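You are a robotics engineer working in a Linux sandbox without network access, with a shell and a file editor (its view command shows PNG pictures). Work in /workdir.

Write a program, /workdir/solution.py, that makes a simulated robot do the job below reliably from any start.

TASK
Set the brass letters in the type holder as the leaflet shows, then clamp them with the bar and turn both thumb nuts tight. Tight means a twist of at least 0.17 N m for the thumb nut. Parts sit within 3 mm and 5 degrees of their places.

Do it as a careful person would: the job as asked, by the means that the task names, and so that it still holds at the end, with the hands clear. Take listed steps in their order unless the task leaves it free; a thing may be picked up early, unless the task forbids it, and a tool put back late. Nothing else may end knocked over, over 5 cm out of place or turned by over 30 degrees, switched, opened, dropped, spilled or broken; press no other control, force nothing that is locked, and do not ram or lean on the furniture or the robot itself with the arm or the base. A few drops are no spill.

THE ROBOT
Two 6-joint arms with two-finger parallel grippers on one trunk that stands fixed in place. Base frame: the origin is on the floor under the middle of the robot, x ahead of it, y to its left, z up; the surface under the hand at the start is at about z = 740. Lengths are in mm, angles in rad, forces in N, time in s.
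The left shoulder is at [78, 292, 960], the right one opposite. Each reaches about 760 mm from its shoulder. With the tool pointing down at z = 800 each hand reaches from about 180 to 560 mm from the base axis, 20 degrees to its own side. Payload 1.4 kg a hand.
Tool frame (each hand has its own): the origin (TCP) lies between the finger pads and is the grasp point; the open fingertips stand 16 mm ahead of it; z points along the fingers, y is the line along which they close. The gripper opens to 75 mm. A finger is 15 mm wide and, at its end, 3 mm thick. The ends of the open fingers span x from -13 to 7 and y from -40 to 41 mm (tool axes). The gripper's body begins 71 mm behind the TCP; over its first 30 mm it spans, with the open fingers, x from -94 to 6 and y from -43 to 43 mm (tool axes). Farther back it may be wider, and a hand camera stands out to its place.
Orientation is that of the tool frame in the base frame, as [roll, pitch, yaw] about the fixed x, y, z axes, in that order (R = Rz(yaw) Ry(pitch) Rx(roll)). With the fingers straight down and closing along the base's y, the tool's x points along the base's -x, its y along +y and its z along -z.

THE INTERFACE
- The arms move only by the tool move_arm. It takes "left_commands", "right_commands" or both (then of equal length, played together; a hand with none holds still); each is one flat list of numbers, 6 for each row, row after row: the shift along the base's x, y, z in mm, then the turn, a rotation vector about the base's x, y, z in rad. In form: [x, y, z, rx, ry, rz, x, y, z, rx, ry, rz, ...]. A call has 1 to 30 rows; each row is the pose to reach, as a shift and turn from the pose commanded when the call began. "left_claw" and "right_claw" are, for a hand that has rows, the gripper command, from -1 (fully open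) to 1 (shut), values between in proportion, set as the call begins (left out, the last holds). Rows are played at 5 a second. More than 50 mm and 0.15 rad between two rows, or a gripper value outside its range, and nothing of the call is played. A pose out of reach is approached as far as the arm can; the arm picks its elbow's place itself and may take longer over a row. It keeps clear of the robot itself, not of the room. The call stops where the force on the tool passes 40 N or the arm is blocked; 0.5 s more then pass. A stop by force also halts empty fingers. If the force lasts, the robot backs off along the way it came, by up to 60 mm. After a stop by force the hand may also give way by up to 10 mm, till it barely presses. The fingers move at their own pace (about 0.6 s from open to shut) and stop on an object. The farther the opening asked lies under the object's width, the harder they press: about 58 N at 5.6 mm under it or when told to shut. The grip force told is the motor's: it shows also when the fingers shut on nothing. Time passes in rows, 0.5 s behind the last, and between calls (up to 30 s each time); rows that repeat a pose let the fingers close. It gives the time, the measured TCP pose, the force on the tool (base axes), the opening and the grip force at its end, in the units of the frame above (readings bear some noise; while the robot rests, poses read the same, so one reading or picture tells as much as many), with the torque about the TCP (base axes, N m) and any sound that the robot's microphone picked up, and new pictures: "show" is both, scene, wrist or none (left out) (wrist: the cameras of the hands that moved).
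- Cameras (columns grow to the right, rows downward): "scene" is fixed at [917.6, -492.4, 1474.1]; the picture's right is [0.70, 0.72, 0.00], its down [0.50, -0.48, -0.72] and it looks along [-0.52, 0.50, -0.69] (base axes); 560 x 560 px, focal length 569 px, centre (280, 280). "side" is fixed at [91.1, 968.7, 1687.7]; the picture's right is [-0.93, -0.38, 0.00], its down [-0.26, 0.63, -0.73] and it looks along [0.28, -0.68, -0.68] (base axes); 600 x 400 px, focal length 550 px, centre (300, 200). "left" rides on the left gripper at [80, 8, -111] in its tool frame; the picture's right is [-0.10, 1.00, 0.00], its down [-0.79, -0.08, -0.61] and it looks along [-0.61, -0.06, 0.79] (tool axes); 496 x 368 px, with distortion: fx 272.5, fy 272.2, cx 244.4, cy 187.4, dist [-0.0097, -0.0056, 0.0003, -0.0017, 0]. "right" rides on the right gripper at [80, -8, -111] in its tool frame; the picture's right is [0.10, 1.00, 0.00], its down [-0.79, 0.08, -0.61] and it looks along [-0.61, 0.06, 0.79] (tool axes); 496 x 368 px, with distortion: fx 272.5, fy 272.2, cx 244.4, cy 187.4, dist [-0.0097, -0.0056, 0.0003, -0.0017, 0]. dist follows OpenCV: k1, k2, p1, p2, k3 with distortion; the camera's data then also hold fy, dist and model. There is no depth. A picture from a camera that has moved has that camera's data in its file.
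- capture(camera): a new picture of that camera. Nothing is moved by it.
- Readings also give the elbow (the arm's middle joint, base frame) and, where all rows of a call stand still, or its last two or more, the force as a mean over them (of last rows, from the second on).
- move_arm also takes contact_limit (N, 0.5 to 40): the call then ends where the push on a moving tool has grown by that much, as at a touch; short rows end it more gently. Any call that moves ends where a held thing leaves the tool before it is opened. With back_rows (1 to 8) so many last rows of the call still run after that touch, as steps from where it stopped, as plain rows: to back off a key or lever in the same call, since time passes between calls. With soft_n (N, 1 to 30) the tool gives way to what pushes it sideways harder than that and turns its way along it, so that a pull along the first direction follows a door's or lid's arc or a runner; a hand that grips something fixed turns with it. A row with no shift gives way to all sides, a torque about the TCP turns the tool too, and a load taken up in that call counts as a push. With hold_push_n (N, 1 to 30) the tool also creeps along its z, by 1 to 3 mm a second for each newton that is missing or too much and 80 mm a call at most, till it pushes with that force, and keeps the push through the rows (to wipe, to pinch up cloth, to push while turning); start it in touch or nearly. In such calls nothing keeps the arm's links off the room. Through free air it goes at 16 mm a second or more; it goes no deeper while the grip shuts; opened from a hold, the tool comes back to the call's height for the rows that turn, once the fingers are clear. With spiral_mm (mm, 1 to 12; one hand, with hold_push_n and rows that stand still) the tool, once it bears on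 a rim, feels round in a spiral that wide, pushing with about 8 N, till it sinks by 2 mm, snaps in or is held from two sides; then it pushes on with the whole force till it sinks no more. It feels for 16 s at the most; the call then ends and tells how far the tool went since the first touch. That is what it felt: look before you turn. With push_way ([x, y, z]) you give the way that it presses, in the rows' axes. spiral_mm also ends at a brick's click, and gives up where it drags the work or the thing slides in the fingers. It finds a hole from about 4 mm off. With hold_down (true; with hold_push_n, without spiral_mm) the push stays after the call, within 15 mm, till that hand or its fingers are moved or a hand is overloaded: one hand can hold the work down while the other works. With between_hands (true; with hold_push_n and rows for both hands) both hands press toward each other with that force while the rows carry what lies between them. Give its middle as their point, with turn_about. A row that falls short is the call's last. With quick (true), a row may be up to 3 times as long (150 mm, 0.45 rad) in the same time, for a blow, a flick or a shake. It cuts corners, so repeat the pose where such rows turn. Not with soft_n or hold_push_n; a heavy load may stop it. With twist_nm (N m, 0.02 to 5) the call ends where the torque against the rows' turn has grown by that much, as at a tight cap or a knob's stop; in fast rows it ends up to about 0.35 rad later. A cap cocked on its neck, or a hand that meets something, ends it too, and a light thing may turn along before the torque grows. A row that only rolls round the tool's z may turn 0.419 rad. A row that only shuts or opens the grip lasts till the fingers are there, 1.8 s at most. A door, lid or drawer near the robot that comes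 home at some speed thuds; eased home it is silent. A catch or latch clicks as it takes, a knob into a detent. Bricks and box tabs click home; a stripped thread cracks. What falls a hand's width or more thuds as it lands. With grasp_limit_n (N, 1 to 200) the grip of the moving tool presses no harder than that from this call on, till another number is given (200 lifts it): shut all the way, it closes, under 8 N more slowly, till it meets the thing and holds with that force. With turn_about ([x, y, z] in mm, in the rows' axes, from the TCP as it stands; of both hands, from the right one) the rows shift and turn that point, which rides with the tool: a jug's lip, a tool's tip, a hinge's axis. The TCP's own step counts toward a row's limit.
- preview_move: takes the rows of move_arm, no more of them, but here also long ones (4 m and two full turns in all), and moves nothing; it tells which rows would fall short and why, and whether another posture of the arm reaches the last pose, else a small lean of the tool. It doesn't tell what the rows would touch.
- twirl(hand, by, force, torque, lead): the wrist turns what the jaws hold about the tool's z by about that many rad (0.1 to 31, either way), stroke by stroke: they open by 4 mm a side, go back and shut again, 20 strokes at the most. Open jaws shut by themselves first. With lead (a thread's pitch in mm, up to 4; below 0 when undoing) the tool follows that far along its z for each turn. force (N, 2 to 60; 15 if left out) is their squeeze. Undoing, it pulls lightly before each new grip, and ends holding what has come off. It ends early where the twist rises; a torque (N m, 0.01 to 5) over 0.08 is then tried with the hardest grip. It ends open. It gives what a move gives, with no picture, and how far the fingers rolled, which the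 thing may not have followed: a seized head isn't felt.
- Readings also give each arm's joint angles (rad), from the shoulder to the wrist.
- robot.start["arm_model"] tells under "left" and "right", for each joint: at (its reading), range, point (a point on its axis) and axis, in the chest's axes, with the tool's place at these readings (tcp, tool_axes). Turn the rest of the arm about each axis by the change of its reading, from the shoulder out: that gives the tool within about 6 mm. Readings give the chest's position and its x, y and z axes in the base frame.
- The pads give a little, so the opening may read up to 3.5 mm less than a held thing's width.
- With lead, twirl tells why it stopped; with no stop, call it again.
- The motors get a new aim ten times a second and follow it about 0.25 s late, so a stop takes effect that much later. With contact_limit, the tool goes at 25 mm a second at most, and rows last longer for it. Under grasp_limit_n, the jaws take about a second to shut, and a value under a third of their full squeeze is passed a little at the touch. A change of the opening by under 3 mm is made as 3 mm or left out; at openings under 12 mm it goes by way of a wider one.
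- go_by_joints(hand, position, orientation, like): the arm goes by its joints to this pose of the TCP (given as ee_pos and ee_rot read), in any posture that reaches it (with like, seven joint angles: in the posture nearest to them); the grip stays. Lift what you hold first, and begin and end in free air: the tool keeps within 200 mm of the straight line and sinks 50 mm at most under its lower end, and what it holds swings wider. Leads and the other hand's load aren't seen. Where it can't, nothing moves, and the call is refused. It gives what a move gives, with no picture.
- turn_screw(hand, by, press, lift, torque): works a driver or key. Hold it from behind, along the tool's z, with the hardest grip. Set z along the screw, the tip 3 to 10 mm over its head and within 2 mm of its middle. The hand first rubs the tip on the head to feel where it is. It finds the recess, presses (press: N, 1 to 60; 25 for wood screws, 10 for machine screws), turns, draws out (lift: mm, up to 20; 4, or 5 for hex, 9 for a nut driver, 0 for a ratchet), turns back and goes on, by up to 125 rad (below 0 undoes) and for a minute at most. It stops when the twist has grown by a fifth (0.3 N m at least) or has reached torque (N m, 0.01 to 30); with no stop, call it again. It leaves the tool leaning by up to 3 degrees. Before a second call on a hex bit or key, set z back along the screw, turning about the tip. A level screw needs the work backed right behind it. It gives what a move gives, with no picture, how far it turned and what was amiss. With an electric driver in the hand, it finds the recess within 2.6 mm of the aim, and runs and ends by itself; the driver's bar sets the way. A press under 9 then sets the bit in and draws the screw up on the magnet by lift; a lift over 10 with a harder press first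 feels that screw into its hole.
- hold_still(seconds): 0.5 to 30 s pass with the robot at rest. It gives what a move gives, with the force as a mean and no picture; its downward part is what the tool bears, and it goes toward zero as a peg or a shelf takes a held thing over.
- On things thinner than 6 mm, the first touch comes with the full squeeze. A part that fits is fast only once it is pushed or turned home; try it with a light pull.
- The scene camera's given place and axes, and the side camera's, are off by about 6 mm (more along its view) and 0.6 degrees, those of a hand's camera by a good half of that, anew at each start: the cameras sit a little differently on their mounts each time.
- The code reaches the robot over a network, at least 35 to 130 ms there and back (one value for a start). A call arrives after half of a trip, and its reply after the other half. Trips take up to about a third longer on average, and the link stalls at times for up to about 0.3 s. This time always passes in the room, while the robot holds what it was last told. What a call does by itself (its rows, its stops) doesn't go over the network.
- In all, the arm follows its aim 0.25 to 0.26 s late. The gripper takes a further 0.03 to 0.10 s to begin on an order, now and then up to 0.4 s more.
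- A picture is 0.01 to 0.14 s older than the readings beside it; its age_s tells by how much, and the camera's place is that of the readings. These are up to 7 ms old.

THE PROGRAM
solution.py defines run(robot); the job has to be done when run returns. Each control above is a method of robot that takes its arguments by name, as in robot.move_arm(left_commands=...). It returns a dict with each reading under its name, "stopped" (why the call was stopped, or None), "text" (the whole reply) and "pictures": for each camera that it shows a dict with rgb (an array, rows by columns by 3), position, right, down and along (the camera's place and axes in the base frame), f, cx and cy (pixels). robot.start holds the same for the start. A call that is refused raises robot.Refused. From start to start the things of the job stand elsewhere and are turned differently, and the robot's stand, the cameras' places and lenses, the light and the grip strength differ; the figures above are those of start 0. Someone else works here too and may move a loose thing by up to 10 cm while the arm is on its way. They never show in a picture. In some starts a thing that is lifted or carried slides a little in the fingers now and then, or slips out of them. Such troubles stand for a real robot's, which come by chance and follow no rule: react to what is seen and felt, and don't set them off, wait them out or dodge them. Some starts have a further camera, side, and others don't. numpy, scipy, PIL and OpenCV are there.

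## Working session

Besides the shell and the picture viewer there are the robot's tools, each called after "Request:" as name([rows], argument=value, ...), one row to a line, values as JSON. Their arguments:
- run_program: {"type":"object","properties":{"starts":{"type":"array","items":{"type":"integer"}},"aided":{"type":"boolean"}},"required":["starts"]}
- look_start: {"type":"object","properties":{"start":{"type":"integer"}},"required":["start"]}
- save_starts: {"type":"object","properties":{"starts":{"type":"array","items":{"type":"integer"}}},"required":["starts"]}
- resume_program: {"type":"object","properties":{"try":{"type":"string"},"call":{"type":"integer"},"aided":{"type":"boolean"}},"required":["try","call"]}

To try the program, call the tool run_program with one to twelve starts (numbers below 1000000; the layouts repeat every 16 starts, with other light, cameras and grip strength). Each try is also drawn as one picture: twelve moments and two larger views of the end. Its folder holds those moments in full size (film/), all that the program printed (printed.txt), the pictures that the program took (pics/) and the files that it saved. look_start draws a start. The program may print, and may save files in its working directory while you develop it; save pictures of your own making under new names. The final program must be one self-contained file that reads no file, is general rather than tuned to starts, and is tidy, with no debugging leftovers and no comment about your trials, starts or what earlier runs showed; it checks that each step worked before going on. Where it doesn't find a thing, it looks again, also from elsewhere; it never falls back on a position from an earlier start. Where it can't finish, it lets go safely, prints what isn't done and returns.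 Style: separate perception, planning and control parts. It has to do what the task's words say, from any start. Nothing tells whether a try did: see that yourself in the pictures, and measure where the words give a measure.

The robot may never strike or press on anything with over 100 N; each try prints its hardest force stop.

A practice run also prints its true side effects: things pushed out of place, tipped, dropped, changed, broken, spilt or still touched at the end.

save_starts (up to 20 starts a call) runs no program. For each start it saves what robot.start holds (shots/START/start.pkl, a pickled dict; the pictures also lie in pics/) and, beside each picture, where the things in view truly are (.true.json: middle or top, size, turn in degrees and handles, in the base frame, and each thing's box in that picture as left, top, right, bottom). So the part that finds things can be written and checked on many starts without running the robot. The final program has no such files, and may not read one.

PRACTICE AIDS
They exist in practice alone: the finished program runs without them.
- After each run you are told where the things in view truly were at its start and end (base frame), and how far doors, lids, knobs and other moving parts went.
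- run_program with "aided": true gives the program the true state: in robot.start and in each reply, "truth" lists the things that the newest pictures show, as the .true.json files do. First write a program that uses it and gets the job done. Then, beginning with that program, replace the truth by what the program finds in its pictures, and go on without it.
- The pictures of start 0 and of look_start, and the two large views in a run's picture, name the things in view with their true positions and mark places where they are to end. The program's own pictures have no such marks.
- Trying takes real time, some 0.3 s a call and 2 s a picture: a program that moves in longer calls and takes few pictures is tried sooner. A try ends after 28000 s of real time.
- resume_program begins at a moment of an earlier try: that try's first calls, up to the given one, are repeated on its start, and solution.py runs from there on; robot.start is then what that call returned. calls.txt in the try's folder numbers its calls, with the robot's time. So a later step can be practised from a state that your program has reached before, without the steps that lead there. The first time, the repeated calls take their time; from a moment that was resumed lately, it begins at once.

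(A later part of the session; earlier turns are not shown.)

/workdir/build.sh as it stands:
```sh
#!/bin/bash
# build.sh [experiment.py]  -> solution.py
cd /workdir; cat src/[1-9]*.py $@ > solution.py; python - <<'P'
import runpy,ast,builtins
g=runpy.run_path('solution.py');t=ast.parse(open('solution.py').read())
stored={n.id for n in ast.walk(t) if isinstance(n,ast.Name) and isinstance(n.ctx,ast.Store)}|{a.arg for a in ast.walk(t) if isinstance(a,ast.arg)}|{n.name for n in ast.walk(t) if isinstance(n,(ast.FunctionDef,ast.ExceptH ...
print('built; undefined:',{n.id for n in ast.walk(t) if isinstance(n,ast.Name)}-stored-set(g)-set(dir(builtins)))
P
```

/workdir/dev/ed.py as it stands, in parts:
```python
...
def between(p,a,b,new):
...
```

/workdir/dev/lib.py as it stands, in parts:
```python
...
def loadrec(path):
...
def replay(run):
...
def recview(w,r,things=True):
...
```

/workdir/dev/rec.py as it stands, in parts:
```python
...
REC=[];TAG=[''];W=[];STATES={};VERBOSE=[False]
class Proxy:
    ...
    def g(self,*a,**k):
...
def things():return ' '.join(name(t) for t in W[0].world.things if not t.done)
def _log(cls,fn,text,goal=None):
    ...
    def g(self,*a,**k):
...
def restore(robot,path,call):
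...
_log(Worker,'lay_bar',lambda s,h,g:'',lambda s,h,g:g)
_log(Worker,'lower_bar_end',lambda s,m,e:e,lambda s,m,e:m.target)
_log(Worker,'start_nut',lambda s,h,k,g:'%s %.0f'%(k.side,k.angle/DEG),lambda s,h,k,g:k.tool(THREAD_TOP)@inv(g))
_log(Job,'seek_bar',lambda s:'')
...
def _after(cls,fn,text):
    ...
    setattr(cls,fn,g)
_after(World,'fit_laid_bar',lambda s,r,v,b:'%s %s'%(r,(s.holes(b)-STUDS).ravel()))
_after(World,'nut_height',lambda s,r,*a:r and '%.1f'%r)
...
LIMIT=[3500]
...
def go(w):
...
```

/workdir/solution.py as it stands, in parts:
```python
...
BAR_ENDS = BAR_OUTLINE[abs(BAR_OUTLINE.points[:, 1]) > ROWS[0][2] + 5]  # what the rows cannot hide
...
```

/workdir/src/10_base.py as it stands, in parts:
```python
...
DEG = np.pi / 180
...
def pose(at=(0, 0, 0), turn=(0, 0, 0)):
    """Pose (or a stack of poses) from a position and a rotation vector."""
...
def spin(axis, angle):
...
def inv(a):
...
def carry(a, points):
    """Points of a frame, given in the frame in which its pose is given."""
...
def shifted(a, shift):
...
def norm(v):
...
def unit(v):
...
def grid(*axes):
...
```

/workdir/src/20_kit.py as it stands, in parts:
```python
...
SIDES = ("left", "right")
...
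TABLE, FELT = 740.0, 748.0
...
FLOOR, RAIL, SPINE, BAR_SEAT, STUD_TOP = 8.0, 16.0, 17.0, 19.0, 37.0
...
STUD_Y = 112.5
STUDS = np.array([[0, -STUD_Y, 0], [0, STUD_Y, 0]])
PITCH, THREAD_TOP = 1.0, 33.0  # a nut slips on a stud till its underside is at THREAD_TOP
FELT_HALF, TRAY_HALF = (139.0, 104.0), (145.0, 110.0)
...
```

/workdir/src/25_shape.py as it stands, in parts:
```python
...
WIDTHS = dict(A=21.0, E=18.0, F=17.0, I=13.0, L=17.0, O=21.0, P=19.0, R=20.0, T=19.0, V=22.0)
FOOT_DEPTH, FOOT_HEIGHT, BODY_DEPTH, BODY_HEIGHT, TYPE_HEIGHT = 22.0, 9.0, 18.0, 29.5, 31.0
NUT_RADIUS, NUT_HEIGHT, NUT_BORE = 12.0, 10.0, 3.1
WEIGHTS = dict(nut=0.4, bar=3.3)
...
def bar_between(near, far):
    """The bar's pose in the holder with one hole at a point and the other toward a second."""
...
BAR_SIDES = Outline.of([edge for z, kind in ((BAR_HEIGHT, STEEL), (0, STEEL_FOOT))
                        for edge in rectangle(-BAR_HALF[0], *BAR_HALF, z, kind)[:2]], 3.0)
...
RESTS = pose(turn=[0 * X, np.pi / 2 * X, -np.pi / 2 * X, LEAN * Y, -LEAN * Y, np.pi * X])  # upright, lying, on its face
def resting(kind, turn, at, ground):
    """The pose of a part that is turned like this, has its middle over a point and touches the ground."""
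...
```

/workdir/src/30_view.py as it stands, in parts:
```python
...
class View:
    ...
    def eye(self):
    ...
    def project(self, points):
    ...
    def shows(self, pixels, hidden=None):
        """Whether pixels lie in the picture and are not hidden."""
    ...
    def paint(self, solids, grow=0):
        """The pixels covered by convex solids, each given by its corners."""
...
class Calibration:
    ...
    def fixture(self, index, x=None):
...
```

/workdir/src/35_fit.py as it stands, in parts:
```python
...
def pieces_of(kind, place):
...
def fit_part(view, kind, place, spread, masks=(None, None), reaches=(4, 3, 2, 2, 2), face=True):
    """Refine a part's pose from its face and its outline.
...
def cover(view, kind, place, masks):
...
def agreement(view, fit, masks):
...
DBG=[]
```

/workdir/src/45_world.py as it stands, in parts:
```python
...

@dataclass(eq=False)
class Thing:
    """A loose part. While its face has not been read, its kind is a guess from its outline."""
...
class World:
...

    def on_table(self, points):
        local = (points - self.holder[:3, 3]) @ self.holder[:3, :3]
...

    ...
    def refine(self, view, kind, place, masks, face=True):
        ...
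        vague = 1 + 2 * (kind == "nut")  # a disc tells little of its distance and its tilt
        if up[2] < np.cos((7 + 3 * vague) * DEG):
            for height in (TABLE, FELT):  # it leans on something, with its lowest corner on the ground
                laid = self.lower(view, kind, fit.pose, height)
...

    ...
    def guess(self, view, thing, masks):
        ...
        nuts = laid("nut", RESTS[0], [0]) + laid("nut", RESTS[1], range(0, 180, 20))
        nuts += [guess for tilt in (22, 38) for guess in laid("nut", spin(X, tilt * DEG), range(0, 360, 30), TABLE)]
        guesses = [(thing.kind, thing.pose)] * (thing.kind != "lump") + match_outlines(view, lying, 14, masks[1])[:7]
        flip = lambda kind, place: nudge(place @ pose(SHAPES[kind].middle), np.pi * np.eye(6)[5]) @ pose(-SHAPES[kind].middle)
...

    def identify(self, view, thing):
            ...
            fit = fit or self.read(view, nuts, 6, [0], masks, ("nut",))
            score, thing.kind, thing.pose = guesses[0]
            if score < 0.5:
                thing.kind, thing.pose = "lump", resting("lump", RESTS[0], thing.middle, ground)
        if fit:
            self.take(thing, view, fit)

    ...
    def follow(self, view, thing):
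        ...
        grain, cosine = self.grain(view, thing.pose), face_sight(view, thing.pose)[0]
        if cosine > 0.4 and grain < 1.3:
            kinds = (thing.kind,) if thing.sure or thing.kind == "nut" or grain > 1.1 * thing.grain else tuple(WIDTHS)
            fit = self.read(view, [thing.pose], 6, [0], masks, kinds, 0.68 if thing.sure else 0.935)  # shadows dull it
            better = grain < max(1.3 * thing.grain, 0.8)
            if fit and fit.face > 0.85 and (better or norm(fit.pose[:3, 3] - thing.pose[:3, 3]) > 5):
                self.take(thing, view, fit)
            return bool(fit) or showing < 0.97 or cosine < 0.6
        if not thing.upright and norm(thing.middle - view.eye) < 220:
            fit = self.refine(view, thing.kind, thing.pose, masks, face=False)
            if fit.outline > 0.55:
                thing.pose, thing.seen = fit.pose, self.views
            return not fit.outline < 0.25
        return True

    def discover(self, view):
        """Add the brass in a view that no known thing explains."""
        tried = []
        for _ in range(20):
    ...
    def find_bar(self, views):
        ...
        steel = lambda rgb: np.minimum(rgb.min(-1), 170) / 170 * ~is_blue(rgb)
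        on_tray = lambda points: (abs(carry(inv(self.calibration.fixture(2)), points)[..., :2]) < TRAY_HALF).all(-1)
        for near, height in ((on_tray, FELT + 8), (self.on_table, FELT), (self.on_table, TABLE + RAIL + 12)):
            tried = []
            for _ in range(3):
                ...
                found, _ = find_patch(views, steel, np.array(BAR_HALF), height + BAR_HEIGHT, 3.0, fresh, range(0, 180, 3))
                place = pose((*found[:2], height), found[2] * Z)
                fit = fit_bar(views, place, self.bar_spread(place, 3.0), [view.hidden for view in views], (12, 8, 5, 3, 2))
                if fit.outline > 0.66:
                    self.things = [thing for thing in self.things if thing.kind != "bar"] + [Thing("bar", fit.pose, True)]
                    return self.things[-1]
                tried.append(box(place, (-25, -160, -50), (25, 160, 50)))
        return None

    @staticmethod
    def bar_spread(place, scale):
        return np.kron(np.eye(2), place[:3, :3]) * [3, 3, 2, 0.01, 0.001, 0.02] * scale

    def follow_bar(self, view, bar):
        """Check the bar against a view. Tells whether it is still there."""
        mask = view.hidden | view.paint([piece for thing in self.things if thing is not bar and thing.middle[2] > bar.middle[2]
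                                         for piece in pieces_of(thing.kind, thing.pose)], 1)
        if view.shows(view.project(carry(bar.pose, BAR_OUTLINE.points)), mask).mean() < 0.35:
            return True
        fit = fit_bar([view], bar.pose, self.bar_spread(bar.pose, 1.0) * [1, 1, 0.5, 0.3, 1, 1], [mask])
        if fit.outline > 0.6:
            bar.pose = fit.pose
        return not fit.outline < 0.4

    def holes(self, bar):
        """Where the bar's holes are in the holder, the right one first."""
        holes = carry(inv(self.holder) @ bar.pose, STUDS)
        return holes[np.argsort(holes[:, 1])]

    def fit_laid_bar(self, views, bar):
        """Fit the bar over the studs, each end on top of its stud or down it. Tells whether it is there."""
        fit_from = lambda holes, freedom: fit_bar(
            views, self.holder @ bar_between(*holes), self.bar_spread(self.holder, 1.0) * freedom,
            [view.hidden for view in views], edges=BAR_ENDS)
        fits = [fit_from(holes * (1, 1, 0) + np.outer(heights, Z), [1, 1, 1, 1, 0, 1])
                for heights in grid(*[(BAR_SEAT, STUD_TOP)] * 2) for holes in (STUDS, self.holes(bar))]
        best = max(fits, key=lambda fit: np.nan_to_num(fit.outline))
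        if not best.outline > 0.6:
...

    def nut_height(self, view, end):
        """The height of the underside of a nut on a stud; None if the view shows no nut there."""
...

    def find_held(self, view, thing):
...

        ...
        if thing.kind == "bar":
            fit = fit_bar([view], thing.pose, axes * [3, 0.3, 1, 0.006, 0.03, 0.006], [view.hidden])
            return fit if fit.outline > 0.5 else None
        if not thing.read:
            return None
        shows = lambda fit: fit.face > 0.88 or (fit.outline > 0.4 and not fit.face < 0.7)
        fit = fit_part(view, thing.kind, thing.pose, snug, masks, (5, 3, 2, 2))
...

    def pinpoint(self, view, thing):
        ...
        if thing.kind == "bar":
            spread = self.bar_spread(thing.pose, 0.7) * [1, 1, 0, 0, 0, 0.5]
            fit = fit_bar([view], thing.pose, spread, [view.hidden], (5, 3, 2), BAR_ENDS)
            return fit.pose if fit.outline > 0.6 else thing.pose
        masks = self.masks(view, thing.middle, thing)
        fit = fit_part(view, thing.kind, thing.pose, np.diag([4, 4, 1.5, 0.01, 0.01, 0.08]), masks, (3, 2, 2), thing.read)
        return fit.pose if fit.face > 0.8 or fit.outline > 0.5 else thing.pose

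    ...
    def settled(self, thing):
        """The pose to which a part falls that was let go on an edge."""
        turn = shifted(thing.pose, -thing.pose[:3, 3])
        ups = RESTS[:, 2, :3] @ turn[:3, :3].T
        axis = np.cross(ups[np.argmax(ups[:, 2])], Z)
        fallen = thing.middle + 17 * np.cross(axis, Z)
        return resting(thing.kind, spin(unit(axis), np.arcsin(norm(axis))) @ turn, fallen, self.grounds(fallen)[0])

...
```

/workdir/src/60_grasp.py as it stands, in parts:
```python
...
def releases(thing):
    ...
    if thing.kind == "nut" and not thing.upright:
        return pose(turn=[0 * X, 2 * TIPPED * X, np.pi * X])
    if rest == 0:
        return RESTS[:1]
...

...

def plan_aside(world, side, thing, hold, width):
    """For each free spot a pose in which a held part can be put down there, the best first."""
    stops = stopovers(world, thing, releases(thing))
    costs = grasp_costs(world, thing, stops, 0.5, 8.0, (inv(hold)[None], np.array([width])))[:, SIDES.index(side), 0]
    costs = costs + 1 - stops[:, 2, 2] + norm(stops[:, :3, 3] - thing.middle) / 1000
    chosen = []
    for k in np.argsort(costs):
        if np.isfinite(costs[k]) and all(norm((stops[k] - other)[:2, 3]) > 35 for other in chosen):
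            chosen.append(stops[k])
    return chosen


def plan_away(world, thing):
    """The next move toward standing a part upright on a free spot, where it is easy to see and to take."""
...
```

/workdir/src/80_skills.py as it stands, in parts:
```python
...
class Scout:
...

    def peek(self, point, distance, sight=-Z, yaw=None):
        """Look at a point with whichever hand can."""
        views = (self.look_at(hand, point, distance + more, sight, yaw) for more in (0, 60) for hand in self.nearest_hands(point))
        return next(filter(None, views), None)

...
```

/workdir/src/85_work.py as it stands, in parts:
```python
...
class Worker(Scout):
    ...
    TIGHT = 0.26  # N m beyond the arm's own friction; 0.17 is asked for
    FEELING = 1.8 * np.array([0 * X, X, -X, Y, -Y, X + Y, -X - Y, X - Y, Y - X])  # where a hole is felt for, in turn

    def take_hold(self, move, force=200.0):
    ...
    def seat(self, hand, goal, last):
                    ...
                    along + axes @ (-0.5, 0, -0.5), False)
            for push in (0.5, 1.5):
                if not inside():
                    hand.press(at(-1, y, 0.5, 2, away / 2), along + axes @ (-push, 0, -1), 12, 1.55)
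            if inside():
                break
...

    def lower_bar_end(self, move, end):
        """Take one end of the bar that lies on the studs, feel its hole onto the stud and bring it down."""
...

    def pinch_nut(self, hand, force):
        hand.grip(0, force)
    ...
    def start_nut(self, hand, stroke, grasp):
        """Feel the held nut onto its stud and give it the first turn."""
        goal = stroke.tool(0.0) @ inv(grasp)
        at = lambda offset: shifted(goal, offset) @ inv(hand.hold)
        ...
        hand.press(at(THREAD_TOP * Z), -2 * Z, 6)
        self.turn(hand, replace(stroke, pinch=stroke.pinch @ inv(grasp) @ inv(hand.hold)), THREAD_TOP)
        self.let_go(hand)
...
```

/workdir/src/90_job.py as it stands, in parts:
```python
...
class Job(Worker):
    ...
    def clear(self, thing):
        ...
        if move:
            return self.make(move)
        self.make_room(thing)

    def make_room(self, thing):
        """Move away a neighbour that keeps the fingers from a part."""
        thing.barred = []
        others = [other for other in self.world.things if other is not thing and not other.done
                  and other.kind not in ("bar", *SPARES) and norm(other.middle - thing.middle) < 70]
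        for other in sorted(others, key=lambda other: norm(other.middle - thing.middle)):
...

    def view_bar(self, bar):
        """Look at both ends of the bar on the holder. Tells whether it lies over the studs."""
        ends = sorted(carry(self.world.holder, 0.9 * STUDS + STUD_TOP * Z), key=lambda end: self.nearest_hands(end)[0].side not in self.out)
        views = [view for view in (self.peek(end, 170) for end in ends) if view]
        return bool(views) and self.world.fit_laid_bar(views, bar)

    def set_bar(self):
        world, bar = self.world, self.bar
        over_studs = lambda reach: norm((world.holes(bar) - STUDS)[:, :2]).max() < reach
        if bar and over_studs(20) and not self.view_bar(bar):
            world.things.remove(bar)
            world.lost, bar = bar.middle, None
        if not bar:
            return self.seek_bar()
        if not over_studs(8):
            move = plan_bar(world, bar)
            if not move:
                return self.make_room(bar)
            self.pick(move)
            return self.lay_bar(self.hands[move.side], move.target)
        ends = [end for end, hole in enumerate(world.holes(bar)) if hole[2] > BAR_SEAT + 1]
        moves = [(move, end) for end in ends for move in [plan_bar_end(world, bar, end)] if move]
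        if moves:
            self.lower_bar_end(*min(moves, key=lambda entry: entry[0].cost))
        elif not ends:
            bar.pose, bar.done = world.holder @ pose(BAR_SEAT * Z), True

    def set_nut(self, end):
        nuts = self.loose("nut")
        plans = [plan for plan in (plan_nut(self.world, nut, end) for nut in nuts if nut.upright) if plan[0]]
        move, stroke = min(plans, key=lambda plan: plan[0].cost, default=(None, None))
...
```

```bash
cd /workdir && cat > /tmp/e.py <<'E'
from dev.ed import *
W='src/45_world.py'
between(W,'''                place = pose((*found[:2], height), found[2] * Z)''','''    def nut_height(''','''                place = pose((*found[:2], height), found[2] * Z)
                tried.append(box(place, (-25, -160, -50), (25, 160, 50)))
                place = fit_edges(views, masks, BAR_SIDES, place, [9, 0, 6, 0.03, 0.003, 0.06], (12, 8, 5))[0]
                fit = fit_bar(views, masks, place, [3, 0, 3, 0.01, 0.001, 0.02], 2, 40)
                if fit.outline > 0.66 and not fit.face < 0.2:
                    self.things = [thing for thing in self.things if thing.kind != "bar"] + [Thing("bar", fit.pose, True)]
                    return self.things[-1]
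        return None

    def follow_bar(self, view, bar):
        """Check the bar against a view. Tells whether it is still there."""
        mask = view.hidden | view.paint([piece for thing in self.things if thing is not bar and thing.middle[2] > bar.middle[2]
                                         for piece in pieces_of(thing.kind, thing.pose)], 1)
        if view.shows(view.project(carry(bar.pose, BAR_SIDES.points)), mask).mean() < 0.35:
            return True
        return not fit_bar([view], [mask], bar.pose, [2, 0, 2, 0.005, 0.001, 0.02], 7, 0).outline < 0.4

    def holes(self, bar):
        """Where the bar's holes are in the holder, the right one first."""
        holes = carry(inv(self.holder) @ bar.pose, STUDS)
        return holes[np.argsort(holes[:, 1])]

    def locate_bar(self, bar, pairs):
        """Place the bar by its holes, from views of each of its ends. Tells whether both were found."""
        holes = [find_bar_end(views, bar.pose, hole) if views else None for views, hole in zip(pairs, STUDS)]
        if any(hole is None for hole in holes) or abs(norm(holes[1] - holes[0]) - 2 * STUD_Y) > 5:
            return False
        for hole in holes:
            by_stud = norm((carry(self.holder, STUDS) - hole)[:, :2]).min() < 20
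            levels = TABLE + np.array([BAR_SEAT, STUD_TOP] if by_stud else [0, FELT - TABLE, RAIL, FLOOR + TYPE_HEIGHT])
            level = levels[np.argmin(abs(levels - hole[2]))]
            hole[2] = level if abs(level - hole[2]) < 5 else hole[2]
        bar.pose = bar_between(*holes)
        return True

''')
sub(W,'''        on_tray = lambda points: (abs(carry(inv(self.calibration.fixture(2)), points)[..., :2]) < TRAY_HALF).all(-1)
''','''        on_tray = lambda points: (abs(carry(inv(self.calibration.fixture(2)), points)[..., :2]) < TRAY_HALF).all(-1)
        masks = [view.hidden for view in views]
''')
sub(W,'''            fit = fit_bar([view], thing.pose, axes * [3, 0.3, 1, 0.006, 0.03, 0.006], [view.hidden])
            return fit if fit.outline > 0.5 else None
        if not thing.read:
            return None
''','''            fit = fit_bar([view], [view.hidden], thing.pose, [0.3, 0, 1, 0.03, 0.003, 0.006], 0, 20)
            return fit if fit.outline > 0.5 else None
        if not thing.read:
            return None
        if thing.kind == "nut":  # in the hand's shadow its bore hardly shows
            fits = [fit_part(view, "nut", thing.pose, snug, masks, (5, 3, 2, 2), False)]
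            fits += [fit_part(view, "nut", shifted(thing.pose, -drop * Z), slid, masks, (5, 3, 2, 2), False) for drop in (0, 5)]
            fit = max(fits, key=lambda fit: agreement(view, fit, masks) + 0.15 * (fit is fits[0]))
            return fit if fit.outline > 0.25 and cover(view, "nut", fit.pose, masks)[0] > 0.6 else None
''')
sub(W,'''            spread = self.bar_spread(thing.pose, 0.7) * [1, 1, 0, 0, 0, 0.5]
            fit = fit_bar([view], thing.pose, spread, [view.hidden], (5, 3, 2), BAR_ENDS)
            return fit.pose if fit.outline > 0.6 else thing.pose
''','''            fit = fit_bar([view], [view.hidden], thing.pose, [2, 0, 0, 0, 0, 0.007], 4, 6)
            return fit.pose if fit.outline > 0.6 else thing.pose
''')
sub(W,'''np.diag([4, 4, 1.5, 0.01, 0.01, 0.08]), masks, (3, 2, 2), thing.read)''','''np.diag([4, 4, 1.5, 0.01, 0.01, 0.08]), masks, (3, 2, 2),
                       thing.read and thing.kind != "nut")''')

J='src/90_job.py'
between(J,'    def view_bar','    def set_nut','''    def view_bar(self, bar):
        """Look at each end of the bar from two sides. Tells whether both were found."""
        across, ends, pairs = bar.pose[:3, 0] * np.copysign(1, bar.pose[0, 0]), carry(bar.pose, STUDS), [[], []]
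        for end in sorted((0, 1), key=lambda end: self.nearest_hands(ends[end])[0].side not in self.out):
            pairs[end] += filter(None, [self.peek(ends[end], 170, aslant * across - Z, observe=False) for aslant in (0, 0.65)])
        return self.world.locate_bar(bar, pairs)

    def set_bar(self):
        world, bar = self.world, self.bar
        if not bar:
            return self.seek_bar()
        if not self.view_bar(bar):
            world.things.remove(bar)
            world.lost = bar.middle
            return None
        offsets = world.holes(bar) - STUDS - BAR_SEAT * Z
        if (abs(offsets) > (8, 45, 26)).any():
            move = plan_bar(world, bar)
            if not move:
                return self.make_room(bar)
            self.pick(move)
            return self.lay_bar(self.hands[move.side], move.target)
        ends = np.flatnonzero(norm(offsets) > 4)
        moves = [(move, end) for end in ends for move in [plan_bar_end(world, bar, end)] if move]
        if moves:  # an end that has fallen short of its stud comes first
            self.lower_bar_end(*min(moves, key=lambda entry: entry[0].cost + offsets[entry[1], 2] / 4))
        elif not len(ends):
            bar.pose, bar.done = world.holder @ pose(BAR_SEAT * Z), True

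''')
sub('src/80_skills.py','''    def peek(self, point, distance, sight=-Z, yaw=None):
        """Look at a point with whichever hand can."""
        views = (self.look_at(hand, point, distance + more, sight, yaw) for more in (0, 60) for hand in self.nearest_hands(point))
''','''    def peek(self, point, distance, sight=-Z, observe=True):
        """Look at a point with whichever hand can."""
        views = (self.look_at(hand, point, distance + more, sight, None, observe)
                 for more in (0, 60) for hand in self.nearest_hands(point))
''')

sub('src/60_grasp.py','''@dataclass
class Stroke:''','''class Groping:
    """Keeps count of where a hole has been felt for, as shifts from where the stud's tip is thought to be."""

    SPOTS = grid(np.arange(-6, 6.1, 0.5), np.arange(-6, 6.1, 0.5), [0])

    def __init__(self):
        self.chance = np.exp(-norm(self.SPOTS) / 1.3)
        self.strays = []  # by how much each landing missed its aim
        self.top = -3.5  # the height at which the part bears on the stud's tip, at the least

    def _covered(self, start, ends):
        """How surely the hole would have sunk on at each spot, in going from a start to each of some ends."""
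        spots, ways = self.SPOTS - start * (1, 1, 0), (ends - start)[..., None, :] * (1, 1, 0)
        share = np.clip((spots * ways).sum(-1) / (norm(ways) ** 2 + 1e-6), 0, 1)
        return 0.85 * np.exp(-norm(spots - share[..., None] * ways) ** 2)

    def landing(self):
        """Where to aim next from above. The first landing is beside the hole, and tells the height of the tip."""
        if not self.strays:
            return 3.5 * X
        return self.SPOTS[np.argmax(self.chance)] - np.sum(self.strays, 0) / (len(self.strays) + 0.3)

    def sweep(self, start):
        """Where to slide next."""
        return self.SPOTS[np.argmax(self._covered(start, self.SPOTS) @ self.chance / (norm(self.SPOTS - start * (1, 1, 0)) + 8))]

    def sank(self, start, end):
        """Take note of a touch that went from a start to an end. Tells whether the hole has sunk on."""
        self.top = max(self.top, end[2])
        self.chance *= 1 - self._covered(start, end)
        return end[2] < self.top - 2.4


@dataclass
class Stroke:''')

K='src/85_work.py'
sub(K,'''    FEELING = 1.8 * np.array([0 * X, X, -X, Y, -Y, X + Y, -X - Y, X - Y, Y - X])  # where a hole is felt for, in turn
''','')
between(K,'    def lower_bar_end','    def pinch_nut','''    def feel(self, hand, at, hole, load=0 * Z):
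        """Feel a hole of the held part onto a stud, by landing on its tip and sliding about. Tells whether it sank on.

        at gives the tool's pose for a shift of the hole from the tip; load is the part's weight that others bear.
        """
        tip, groping = carry(at(0 * Z) @ hand.hold, hole), Groping()
        shift = lambda: carry(hand.tool @ hand.hold, hole) - tip
        for _ in range(6):
            aim = groping.landing()
            hand.go([at(shift() * (1, 1, 0) + 4 * Z), at(aim + 4 * Z)], 3.0, load, False)
            hand.go(at(aim - Z), 2.0, load - Z, False)
            hand.press(at(aim - 4 * Z), load - 1.5 * Z, 10, 1.55)
            groping.strays.append((shift() - aim) * (1, 1, 0))
            if groping.sank(shift(), shift()):
                return True
            for _ in range(3):
                start = shift()
                aim = groping.sweep(start)
                hand.press(at(aim - 4 * Z), load - Z + 1.8 * unit((aim - start) * (1, 1, 0)), 10, 1.55)
                if groping.sank(start, shift()):
                    return True
        return False

    def lower_bar_end(self, move, end):
        """Take one end of the bar that lies on the studs, feel its hole onto the stud and bring it down."""
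        tips = carry(self.world.holder, STUDS + STUD_TOP * Z)
        far = carry(self.world.holder, STUDS[1 - end] + self.world.holes(move.thing)[1 - end, 2] * Z)
        hand, load = self.take_hold(move, self.BAR_GRIP), -WEIGHTS["bar"] / 2 * Z
        at = lambda shift: bar_between(tips[end] + shift, far) @ inv(hand.hold)
        if self.feel(hand, at, STUDS[end], load):
            hand.go(at((BAR_SEAT - STUD_TOP) * Z), 3.0, load - 2 * Z, False)
            hand.press(at((BAR_SEAT - STUD_TOP) * Z), load - 4 * Z, 12, 1.55)
        self.let_go(hand)

''')
between(K,'''        goal = stroke.tool(0.0) @ inv(grasp)''','''        self.turn(hand, replace(''','''        goal = stroke.tool(STUD_TOP) @ inv(grasp)
        at = lambda shift: shifted(goal, shift) @ inv(hand.hold)
        self.bring(hand, goal)
        for _ in range(2):
            hand.arrive(at(7 * Z), 2.0)
            if not self.look(hand, False).held and hand.opening < NUT_RADIUS:
                raise Interrupted("the nut is no longer between the fingers")
            if self.feel(hand, at, 0 * Z):
                break
            hand.relax()
            hand.go(shifted(hand.tool, 7 * Z), 4.0, free=False)
        else:
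            raise Interrupted("the nut does not go onto its stud")
        hand.press(at((THREAD_TOP - STUD_TOP) * Z), -2 * Z, 8)
''')
# last letter
sub(K,'''            for push in (0.5, 1.5):
                if not inside():
                    hand.press(at(-1, y, 0.5, 2, away / 2), along + axes @ (-push, 0, -1), 12, 1.55)
''','''            for push in (1.5, 3.0, 4.5):
                if not inside():
                    hand.press(at(-2, y, 2, SLOT_TILT - 2, away), 0.7 * along + axes @ (-push, 0, -0.5), 12, 1.55)
''')
R='dev/rec.py'
sub(R,'''_after(World,'fit_laid_bar',lambda s,r,v,b:'%s %s'%(r,(s.holes(b)-STUDS).ravel()))''','''_after(World,'locate_bar',lambda s,r,b,v:'%s %s %s'%(r,(s.holes(b)-STUDS).ravel(),b.middle))
_fbe=find_bar_end
def find_bar_end(v,p,h):
    r=_fbe(v,p,h);print('     bar end #%d'%(len(REC)-1),r,'%.2f %.2f %.2f'%DBG[-1]);return r
_after(Groping,'sank',lambda s,r,a,b:'%s %s'%(r,b))''')
sub(R,'''_log(Worker,'lower_bar_end',lambda s,m,e:e,lambda s,m,e:m.target)
_log(Worker,'start_nut',lambda s,h,k,g:'%s %.0f'%(k.side,k.angle/DEG),lambda s,h,k,g:k.tool(THREAD_TOP)@inv(g))''','''_log(Worker,'lower_bar_end',lambda s,m,e:e)
_log(Worker,'start_nut',lambda s,h,k,g:'%s %.0f'%(k.side,k.angle/DEG))''')
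E
PYTHONPATH=. python /tmp/e.py; grep -n "peek(" src/*.py | grep -v "def peek" | cut -c1-150; cat p4.py | head -30
```

```text
src/80_skills.py:88:        self.peek(thing.middle, 170, -normal - 0.9 * Z)
src/90_job.py:56:        self.peek(self.spots.pop(0), 280)
src/90_job.py:100:        view = self.peek(carry(place, TYPE_HEIGHT * Z), 170)
src/90_job.py:105:        view = self.peek(carry(self.world.holder, TYPE_HEIGHT * Z), 200)
src/90_job.py:113:                    self.peek(block.middle, 170)
src/90_job.py:126:            views += filter(None, [self.peek(spot, 350)])
src/90_job.py:134:            pairs[end] += filter(None, [self.peek(ends[end], 170, aslant * across - Z, observe=False) for aslant in (0, 0.65)])
src/90_job.py:180:            view = self.peek(nut.middle, 170, (0.5, 0, -1))
exec(open('p1.py').read().split("if __name__")[0])
for i in map(int,sys.argv[1:]):
    w=trueworld(i);t0=time.time();bar=w.things[-1]
    w.things=[t for t in w.things if t.kind in('F','P','bar')]+[Thing(k,w.holder@p,True,done=True) for k,p in slot_places(*ROWS[0])+slot_places(*ROWS[1])]
    tl=lambda T:np.arccos(np.clip(-T[2,2],-1,1))/DEG*np.sign(T[2,0])
    m=plan_bar(w,bar);s='%d %s bar '%(i,w.holder[:2,3].astype(int))+('%s%.0f(%.1f)'%(m.side[0],tl(m.grasp),m.cost) if m else 'NONE')
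    bar.pose=w.holder@pose(STUD_TOP*Z)
    for end in (0,1):
        m=plan_bar_end(w,bar,end);s+=' end '+('%s%.0f y%.0f(%.1f)'%(m.side[0],tl(m.grasp),m.grasp[1,3],m.cost) if m else 'NONE')
    bar.pose=w.holder@pose(SPINE*Z)
    for end in (0,1):
        k=min(sum(plan_strokes(w,end,[]),[]),key=lambda k:k.cost);s+=' | %s%.0f %.0f+%.0f(%.1f)'%(k.side[0],tl(k.pinch),k.yaw/DEG,k.angle/DEG,k.cost)
        nut=Thing('nut',w.calibration.fixture(2)@pose((100*end-40,20,8)),True);w.things.append(nut)
        m,k=plan_nut(w,nut,end);s+=' nut '+('%s%.0f %.0f %s(%.1f)'%(m.side[0],tl(m.grasp),k.angle/DEG,'last' if m.last else 'via',m.cost) if m else 'NONE');w.things.pop()
    print(s,'%.0fs'%(time.time()-t0),flush=True)
```

```bash
cd /workdir && sed -i 's/self.top = -3.5  #/self.top = -2.5  #/' src/60_grasp.py && cat > n2.py <<'E'
from dev.lib import *
# loose nuts: outline-only refinement and guess scores in every near view
for run in sys.argv[1:]:
    R,w=replay('runs/'+run)
    for k,r in enumerate(R):
        if 'camera' not in r:continue
        N=[t for t in r['things'] if t[0]=='nut' and not t[3] and norm(t[1][:3,3]-r['camera'][:3,3])<215]
        if not N:continue
        v=recview(w,r)
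        for t in [t for t in w.things if t.kind=='nut' and not t.done and norm(t.middle-v.eye)<215]:
            m=w.masks(v,t.middle,t)
            if cover(v,'nut',t.pose,m)[2]<.8:continue
            f=w.refine(v,'nut',t.pose,m,False);tl=lambda p:np.arccos(abs(p[2,2]).clip(0,1))/DEG
            t2=Thing('lump',resting('lump',RESTS[0],t.middle,w.grounds(t.middle)[-1]));w.things=[x for x in w.things if x is not t]+[t2];G=w.guess(v,t2,m);w.things=w.things[:-1]+[t]
            gn=[g for g in G if g[1]=='nut'];gb=[g for g in G if g[1]!='nut']
            print(run[-1],k,t.middle.round(),'t%.0f ->'%tl(t.pose),carry(f.pose,5*Z).round(),'t%.0f a%.2f | guess'%(tl(f.pose),agreement(v,f,m)),' '.join('t%.0f %.2f'%(tl(g[2]),g[0]) for g in gn[:2]),'block %.2f'%gb[0][0])
E
python n2.py 024_start0 024_start3 024_start7 | awk 'NR%2==0' | head -40;  python n2.py 024_start2 | head -12
```

```text
0 169 [ 483. -301.  753.] t0 -> [ 482. -301.  753.] t0 a0.80 | guess t22 0.83 t22 0.80 block 0.56
0 176 [355.  -1. 745.] t0 -> [354.  -0. 745.] t0 a0.82 | guess t0 0.83 t22 0.80 block 0.61
0 178 [ 302. -231.  751.] t34 -> [ 301. -229.  751.] t34 a0.77 | guess t22 0.83 t38 0.82 block 0.62
0 180 [ 302. -230.  750.] t30 -> [ 303. -231.  751.] t33 a0.70 | guess t38 0.77 t38 0.74 block 0.52
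0 182 [357.   2. 745.] t0 -> [356.  -1. 745.] t0 a0.75 | guess t22 0.77 t0 0.75 block 0.62
0 184 [355.  -1. 745.] t0 -> [356.  -1. 745.] t0 a0.78 | guess t0 0.76 t22 0.76 block 0.62
0 194 [ 303. -231.  750.] t25 -> [ 302. -231.  750.] t26 a0.84 | guess t38 0.75 t38 0.75 block 0.56
0 197 [ 377. -260.  753.] t0 -> [ 377. -259.  753.] t0 a0.73 | guess t22 0.86 t22 0.85 block 0.53
0 204 [287.  -4. 745.] t0 -> [288.  -4. 745.] t0 a0.71 | guess t0 0.67 t22 0.65 block 0.55
0 206 [288.  -4. 745.] t0 -> [288.  -5. 745.] t0 a0.70 | guess t0 0.74 t22 0.66 block 0.54
0 217 [ 496. -112.  768.] t50 -> [ 497. -113.  768.] t50 a0.12 | guess t90 0.81 t90 0.81 block 0.62
0 219 [494. -97. 761.] t0 -> [ 493. -100.  761.] t0 a0.89 | guess t38 0.92 t22 0.91 block 0.72
0 221 [ 493. -101.  761.] t0 -> [ 495. -100.  761.] t0 a0.18 | guess t22 0.63 t22 0.52 block 0.46
0 223 [493. -98. 761.] t0 -> [ 493. -101.  761.] t0 a0.70 | guess t38 0.51 t38 0.50 block 0.57
3 144 [ 457. -314.  753.] t0 -> [ 457. -314.  753.] t0 a0.77 | guess t22 0.79 t38 0.77 block 0.59
7 40 [ 446. -261.  753.] t0 -> [ 447. -260.  753.] t0 a0.76 | guess t38 0.75 t22 0.75 block 0.53
7 86 [ 447. -260.  753.] t0 -> [ 446. -260.  753.] t0 a0.72 | guess t22 0.67 t22 0.66 block 0.47
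7 248 [ 536. -282.  753.] t0 -> [ 537. -280.  753.] t0 a0.63 | guess t22 0.66 t22 0.66 block 0.49
2 38 [ 551. -268.  753.] t0 -> [ 551. -268.  753.] t0 a0.81 | guess t0 0.81 t22 0.76 block 0.49
2 158 [ 551. -267.  753.] t0 -> [ 551. -268.  753.] t0 a0.76 | guess t38 0.75 t38 0.73 block 0.49
```

```bash
cd /workdir && cat > /tmp/e.py <<'E'
from dev.ed import *
W='src/45_world.py'
sub(W,'''    def on_table(self, points):''','''    def may_lean(self, point):
        """Whether there is anything round a point for a nut to lean on."""
        ring = point + carry(spin(Z, np.arange(12) * np.pi / 6), 17 * X)
        ring[:, 2] = min(self.grounds(spot)[0] for spot in ring) + 4
        own = [thing for thing in self.things if norm((thing.middle - point)[:2]) < 14]
        return self.space(own).clearance(np.eye(4), np.c_[ring, np.zeros(12)]) < 3

    def on_table(self, points):''')
sub(W,'''        if up[2] < np.cos((7 + 3 * vague) * DEG):
''','''        if up[2] < np.cos((7 + 3 * vague) * DEG) and (kind != "nut" or self.may_lean(place[:3, 3])):
''')
sub(W,'''        nuts += [guess for tilt in (22, 38) for guess in laid("nut", spin(X, tilt * DEG), range(0, 360, 30), TABLE)]
''','''        if self.may_lean(thing.middle):
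            nuts += [guess for tilt in (22, 38) for guess in laid("nut", spin(X, tilt * DEG), range(0, 360, 30), TABLE)]
''')
sub(W,'''            score, thing.kind, thing.pose = guesses[0]
''','''            score, thing.kind, thing.pose = guesses[0]
            if not fit and score > max([0.65] + [other + 0.12 for other, kind, _ in guesses if kind != "nut"]):
                fit = self.refine(view, "nut", thing.pose, masks, face=False)  # no block is that round
''')
between(W,'''        if cosine > 0.4 and grain < 1.3:''','''    def discover''','''        if cosine > 0.4 and grain < 1.3:
            block = thing.kind in WIDTHS
            kinds = tuple(WIDTHS) if block and not thing.sure and grain < 1.1 * thing.grain else (thing.kind,)
            fit = self.read(view, [thing.pose], 6, [0], masks, kinds, 0.68 if block and thing.sure else 0.935)
            better = grain < max(1.3 * thing.grain, 0.8)
            if fit and fit.face > 0.85 and (better or norm(fit.pose[:3, 3] - thing.pose[:3, 3]) > 5):
                self.take(thing, view, fit)
            if fit or block:
                return bool(fit) or showing < 0.97 or cosine < 0.6
        if (thing.kind == "nut" or not thing.upright) and norm(thing.middle - view.eye) < 220:
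            fit = self.refine(view, thing.kind, thing.pose, masks, face=False)
            if fit.outline > 0.55:
                thing.pose, thing.seen = fit.pose, self.views
            return not fit.outline < 0.25
        return True

''')
E
PYTHONPATH=. python /tmp/e.py; cat > n3.py <<'E'
from dev.lib import *
def load(run,call=None):
    D=loadrec('runs/'+run);call=call or max(D['states']);S=pickle.loads(D['states'][call]);w=World(D['start']);w.calibration.__dict__.update(S['cal'])
    w.things=[Thing(**t) for t in S['things']];return w,D
if __name__=='__main__':
  for run in ('024_start2','024_start0'):
    w,D=load(run)
    for t in w.things:
        if t.kind=='nut' and not t.done and not t.upright:
            print(run,t.middle,t.pose[:3,2],'tray',carry(inv(w.calibration.fixture(2)),t.middle))
            G=grasps_of('nut')[0]
            for least in (0,-2,-4,-50):
                c=grasp_costs(w,t,[t.pose],least,8.0)[0];k=np.argwhere(np.isfinite(c))
                print(' least',least,len(k),'min %.2f'%c.min(),'pitches',sorted(set((k[:,1]%19*10-90).tolist())),'yaws',sorted(set((k[:,1]//19*15).tolist())))
E
python n3.py;  python vw.py 024_start2 44,45,46,47 4 .9
```

```text
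024_start2 [ 649.95 -248.18  751.82] [0.68 0.02 0.73] tray [148.88  44.76  11.82]
 least 0 8 min 0.25 pitches [70, 80, 90] yaws [0, 15, 30, 45]
 least -2 9 min 0.25 pitches [70, 80, 90] yaws [0, 15, 30, 45, 60]
 least -4 10 min 0.25 pitches [70, 80, 90] yaws [0, 15, 30, 45, 60]
 least -50 12 min 0.25 pitches [70, 80, 90] yaws [0, 15, 30, 45, 60, 345]
024_start0 [ 618.94 -125.8   752.  ] [0.05 1.   0.  ] tray [166.43 164.98  12.  ]
 least 0 0 min inf pitches [] yaws []
 least -2 0 min inf pitches [] yaws []
 least -4 1 min 0.60 pitches [90] yaws [240]
 least -50 15 min 0.60 pitches [-90, -80, -70, -60, -40, 60, 70, 80, 90] yaws [45, 60, 75, 225, 240]
```

```bash
cd /workdir && cat > n4.py <<'E'
from n3 import *
w,D=load('024_start2');t=[t for t in w.things if t.kind=='nut' and not t.done][0]
G=grasps_of('nut')[0];c=grasp_costs(w,t,[t.pose],0,8.0)[0];ks=np.argwhere(np.isfinite(c))
print(free_spots(w,t))
for tilt in (30,45,55):
  stops=stopovers(w,t,pose(turn=[tilt*DEG*X]))
  for least in (1,-2,-5):
    cs=grasp_costs(w,t,stops,least,8.0)
    print(tilt,least,[int(np.isfinite(cs[:,a,k]).sum()) for a,k in ks])
E
python n4.py
```

```text
[array([355.,   0., 740.]), array([355., -60., 740.]), array([355., 100., 740.]), array([ 355., -120.,  740.])]
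30 1 [0, 0, 0, 0, 0, 0, 0, 0]
30 -2 [0, 0, 0, 0, 0, 0, 0, 0]
30 -5 [0, 0, 0, 0, 0, 0, 0, 0]
45 1 [0, 0, 0, 0, 0, 0, 0, 0]
45 -2 [0, 0, 0, 0, 0, 0, 0, 0]
45 -5 [0, 0, 0, 0, 0, 0, 0, 0]
55 1 [0, 0, 0, 0, 0, 0, 0, 0]
55 -2 [0, 0, 0, 0, 0, 0, 0, 0]
55 -5 [0, 0, 0, 0, 0, 0, 0, 0]
```

```bash
cd /workdir && cat > /tmp/e.py <<'E'
from dev.ed import *
G='src/60_grasp.py'
sub(G,'''        return pose(turn=[0 * X, 2 * TIPPED * X, np.pi * X])
''','''        return spin(unit(np.cross(thing.pose[2, :3], Z)), np.array([0, 40, 140, 180]) * DEG)
''')
between(G,'def plan_aside','def plan_away','''def plan_aside(world, side, thing, hold, width):
    """For each free spot a pose in which a held part can be let go there, the best first; at a pinch a little higher."""
    stops = np.concatenate([shifted(stopovers(world, thing, releases(thing)), drop * Z) for drop in (0, 3, 7)])
    costs = grasp_costs(world, thing, stops, 0.5, 8.0, (inv(hold)[None], np.array([width])))[:, SIDES.index(side), 0]
    costs += 1 - abs(stops[:, 2, 2]) + norm(stops[:, :3, 3] - thing.middle) / 1000 + np.repeat([0, 1, 2], len(stops) // 3)
    chosen = []
    for k in np.argsort(costs):
        if np.isfinite(costs[k]) and all(norm((stops[k] - other)[:2, 3]) > 35 for other in chosen):
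            chosen.append(stops[k])
    return chosen


''')
sub('src/45_world.py','''        turn = shifted(thing.pose, -thing.pose[:3, 3])
        ups = RESTS[:, 2, :3] @ turn[:3, :3].T
''','''        turn = shifted(thing.pose, -thing.pose[:3, 3])
        if thing.kind == "nut":
            return resting("nut", RESTS[0], thing.middle, self.grounds(thing.middle)[0])
        ups = RESTS[:, 2, :3] @ turn[:3, :3].T
''')
sub('src/90_job.py','''        """Move away a neighbour that keeps the fingers from a part."""
''','''        """Move away a neighbour that keeps the fingers from a part. If that is no help, take the part anyhow."""
''')
sub('src/90_job.py','''                return self.make(move)
        self.inspect(thing)
''','''                return self.make(move)
        if thing.looks < 2 or thing.kind in ("bar", "lump"):
            return self.inspect(thing)
        ground = max(self.world.grounds(thing.middle + 15 * way)[-1] for way in (X, -X, Y, -Y))
        thing.kind, thing.pose = "lump", resting("lump", RESTS[0], thing.middle, ground)
        thing.read, thing.sure, thing.looks = False, False, 3
        self.clear(thing)
''')
E
PYTHONPATH=. python /tmp/e.py; cat > n4.py <<'E'
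from n3 import *
for run in ('024_start2','024_start0'):
  w,D=load(run)
  for t in [t for t in w.things if t.kind=='nut' and not t.done and not t.upright]:
    m=plan_away(w,t);print(run,m and (m.side,m.cost,m.target[:3,2:].T))
    g=max(w.grounds(t.middle+15*y)[-1] for y in (X,-X,Y,-Y));t.kind,t.pose,t.read='lump',resting('lump',RESTS[0],t.middle,g),False
    m=plan_away(w,t);print(run,m and (m.side,m.cost,m.target[:3,2:].T,(t.pose@m.grasp)[:3,1:].T))
E
python n4.py; python - <<'E'
import pickle
for r in ('024_start3','024_start0','024_start2','024_start7'):
    S=sorted(pickle.load(open('/workdir/runs/%s/rec.pkl'%r,'rb'))['states']);print(r,[s for s in S if 440<s<800])
E
grep -h "pick bar\|seek_bar\|proofread" runs/024_start[023]/printed.txt | grep -o "^  [a-z_]* \(bar\)\?\|\[t.*" | paste - - | head -20
```

```text
024_start2 ('right', np.float64(1.651192333767797), array([[  0.6 ,   0.23,   0.77],
       [351.99,  -1.14, 747.7 ]]))
024_start2 ('right', np.float64(1.9946980938587668), array([[  0.,   0.,   1.],
       [355., -60., 740.]]), array([[   0.  ,    1.  ,    0.  ],
       [   0.5 ,    0.  ,   -0.87],
       [ 645.2 , -248.18,  767.69]]))
024_start0 None
024_start0 ('right', np.float64(2.0096819776186985), array([[  0.,   0.,   1.],
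       [355.,   0., 740.]]), array([[   0.  ,    1.  ,    0.  ],
       [   0.5 ,    0.  ,   -0.87],
       [ 614.19, -125.8 ,  759.69]]))
024_start3 [455, 478, 503, 558, 565, 595, 602, 621, 660, 697, 734, 771]
024_start0 [444, 467, 486, 512, 517, 520, 523, 526, 529, 532, 553, 558, 576, 597, 618, 639, 662, 690, 697, 700, 721, 759, 799]
024_start2 [448, 470, 496, 501, 506, 509, 512, 515, 518, 521, 524, 527, 531, 537, 540, 543, 546, 549, 552, 559, 566, 570, 592, 620, 638, 663, 670, 673, 690, 731, 738, 746, 764, 773, 778, 781]
024_start7 [462, 481, 502, 525, 542, 565, 620, 630, 687, 694, 749, 756]
  proofread 	[t1318 c690]
  seek_bar 	[t1325 c697]
  pick bar	[t1331 c700]
  pick bar	[t1386 c729]
  pick bar	[t1467 c767]
  pick bar	[t1553 c807]
  pick bar	[t1587 c827]
  pick bar	[t1626 c847]
  pick bar	[t1672 c869]
  proofread 	[t1346 c731]
  pick bar	[t1355 c738]
  pick bar	[t1369 c746]
  proofread 	[t1001 c558]
  proofread 	[t1067 c595]
  pick bar	[t1073 c602]
  pick bar	[t1123 c630]
  pick bar	[t1205 c669]
  pick bar	[t1282 c706]
  pick bar	[t1359 c743]
  pick bar	[t1437 c780]
```

```bash
cd /workdir && cat > e5.py <<'E'
def run(robot):
    LIMIT[0]=2400;go(restore(robot,'024_start3',503))
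E
./build.sh dev/rec.py e5.py && python -m pyflakes solution.py 2>/dev/null | head; python -c "
import ast,sys;src=open('solution.py').read();ast.parse(src);exec(compile(src,'s','exec'));print('ok')"; sed -n 503,504p runs/024_start3/calls.txt | cut -c1-100
```

```text
built; undefined: set()
ok
503 893.5 s capture
504 893.8 s preview_move
```

Request:
resume_program(try="024_start3", call=503)

```text
start 3: the program ran to its end; ended at 1716 s after 373 calls; force stops 0; side effects: none; picture: runs/025_start3/film.png
truly, at the start (base frame, mm): type holder middle [380.0, -5.0, 758.0], turned -90.0 degrees; letter o block middle [421.0, 327.0, 763.0], turned 94.0 degrees; letter r block middle [398.0, 227.0, 763.0], turned 38.0 degrees; letter r block middle [256.0, -435.0, 755.0], turned 105.0 degrees; letter a block middle [279.0, 332.0, 763.0], turned -130.0 degrees; letter v block middle [190.0, -242.0, 755.0], turned -13.0 degrees; letter e block middle [542.0, 258.0, 755.0], turned 81.0 degrees; letter l block middle [209.0, 233.0, 763.0], turned -2.0 degrees; letter a block middle [301.0, 267.0, 763.0], turned -64.0 degrees; letter t block middle [192.0, -292.0, 755.0], turned -87.0 degrees; letter e block middle [371.0, 362.0, 763.0], turned 26.0 degrees; letter l block middle [282.0, 217.0, 763.0], turned -89.0 degrees; letter i block middle [307.0, 130.0, 750.0], turned 4.0 degrees; letter e block middle [448.0, 260.0, 763.0], turned 102.0 degrees; letter r block middle [382.0, -220.0, 763.0], turned -90.0 degrees; clamp bar middle [350.0, -370.0, 760.0], turned 0.0 degrees
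truly, at the end (base frame, mm): type holder middle [380.0, -5.0, 758.0], turned -90.0 degrees; letter o block middle [401.0, -65.0, 763.0], turned -90.0 degrees; letter r block middle [359.0, 47.0, 763.0], turned -90.0 degrees; letter r block middle [401.0, -24.0, 763.0], turned -90.0 degrees; letter a block middle [359.0, -59.0, 763.0], turned -90.0 degrees; letter v block middle [401.0, 17.0, 763.0], turned -90.0 degrees; letter e block middle [359.0, -20.0, 763.0], turned -90.0 degrees; letter l block middle [359.0, -3.0, 763.0], turned -90.0 degrees; letter a block middle [401.0, -4.0, 763.0], turned -90.0 degrees; letter t block middle [359.0, -39.0, 763.0], turned -90.0 degrees; letter e block middle [401.0, 37.0, 763.0], turned -90.0 degrees; letter l block middle [401.0, 54.0, 763.0], turned -90.0 degrees; letter i block middle [359.0, 12.0, 763.0], turned 90.0 degrees; letter e block middle [359.0, 28.0, 763.0], turned -90.0 degrees; letter r block middle [401.0, -44.0, 763.0], turned -90.0 degrees; clamp bar middle [380.0, -6.0, 763.0], turned 90.0 degrees
8  t1276
     turn   h27.2 M0.08 lag -1.1 F[ 0.  -0.7  1.4] g17  t1292
     pull_tight 0.34 read 0.01 0.02 0.01 0.13 0.17 0.19 0.19 0.35 tilt 0 angle 180
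     look #23 r t1317 n115 jump [-0.2  0.2 -0.7]
     nut_height 26.7
  pick nut!(249,-300,753) right w24 cost 1.7 last  [t1317 c695]
     look #24 r t1325 n47 jump [-0.6  0.3  0.2]
  start_nut right 180  [t1332 c704]
     look #25 r t1343 n128 jump [-1.3 -0.3  0.7] held [ 0.3 -0.   0.1 -0.  -0.   0. ] fnan o0.49
     look #26 r t1347 n107 jump [0.  0.7 0.2] held [ 0.2 -0.1  0.   0.  -0.1 -0. ] fnan o0.57
     sank False [ 2.  -1.  -3.6]
     sank False [-10.7   3.3  -3.2]
     sank True [ 0.5  0.2 -6.6]
     turn   h33.0 M0.04 lag -0.6 F[0.  0.4 0.6] g20  t1370
     look #27 l t1387 n134 jump [ 0.1  0.4 -0.8]
     nut_height 32.1
     turn   h32.1 M0.09 lag -0.6 F[ 0.  -0.6  1.1] g17  t1399
     turn   h31.6 M0.01 lag -0.4 F[0.3 0.3 0.1] g17  t1415
     turn   h31.1 M0.08 lag -0.4 F[0.7 0.5 1. ] g16  t1431
     turn   h30.6 M0.04 lag -0.6 F[-1.2  1.2  0.6] g17  t1448
     turn   h30.1 M0.05 lag -0.5 F[-0.2 -0.1  0.5] g16  t1464
     turn   h29.6 M0.04 lag -0.3 F[-0.8  1.1  0.7] g17  t1480
     turn   h29.1 M0.02 lag -0.4 F[-1.   0.1 -0.1] g17  t1496
     look #28 l t1501 n79 jump [-0.9 -0.8  0.6]
     nut_height 28.8
     look #29 l t1510 n136 jump [-0.4  0.7 -0.8]
     nut_height 28.3
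     turn   h28.3 M0.05 lag -0.3 F[-2.3  0.1  0.7] g17  t1524
     turn   h27.8 M0.00 lag -0.5 F[-1.6  0.4  0.6] g17  t1540
     turn   h27.3 M0.07 lag -0.6 F[-0.8  0.9  0.9] g16  t1557
     pull_tight 0.10 read 0.04 0.06 0.06 0.02 0.02 0.01 -0.01 0.09 0.04 0.03 0.01 0.03 0.07 0.05 tilt 0 angle 180
     look #30 l t1623 n98 jump [ 0.2 -0.2  0.9]
     nut_height 26.8
     look #31 l t1632 n137 jump [ 0.3  1.3 -0.6]
     nut_height 26.3
     turn   h27.0 M0.02 lag -1.0 F[-0.5 -0.7  0.3] g18  t1644
     pull_tight 0.29 read 0.01 -0.01 0.09 0.04 0.03 0.01 0.03 0.07 0.05 0.02 0.03 0.00 0.21 0.31 tilt 0 angle 180
     look #32 l t1665 n101 jump [ 0.2 -0.7  0.4]
     nut_height 26.6
     look #33 r t1677 n101 jump [ 0.2 -0.3 -0.2]
     nut_height 27.0
     turn   h27.0 M0.08 lag -1.1 F[-0.3  0.4  1. ] g18  t1691
     pull_tight 0.34 read 0.03 0.01 0.03 0.07 0.05 0.02 0.03 0.00 0.21 0.31 0.02 0.00 0.00 0.35 tilt 0 angle 180
     look #34 r t1710 n107 jump [-0.1 -0.1 -0.9]
     nut_height 26.9
The type is set and clamped.
END t1716 call 876 mishaps 0 rows ['ORRAVEL', 'ATELIER'] P!(219,276,763) lump?(350,215,761) lump?(333,156,753)
```

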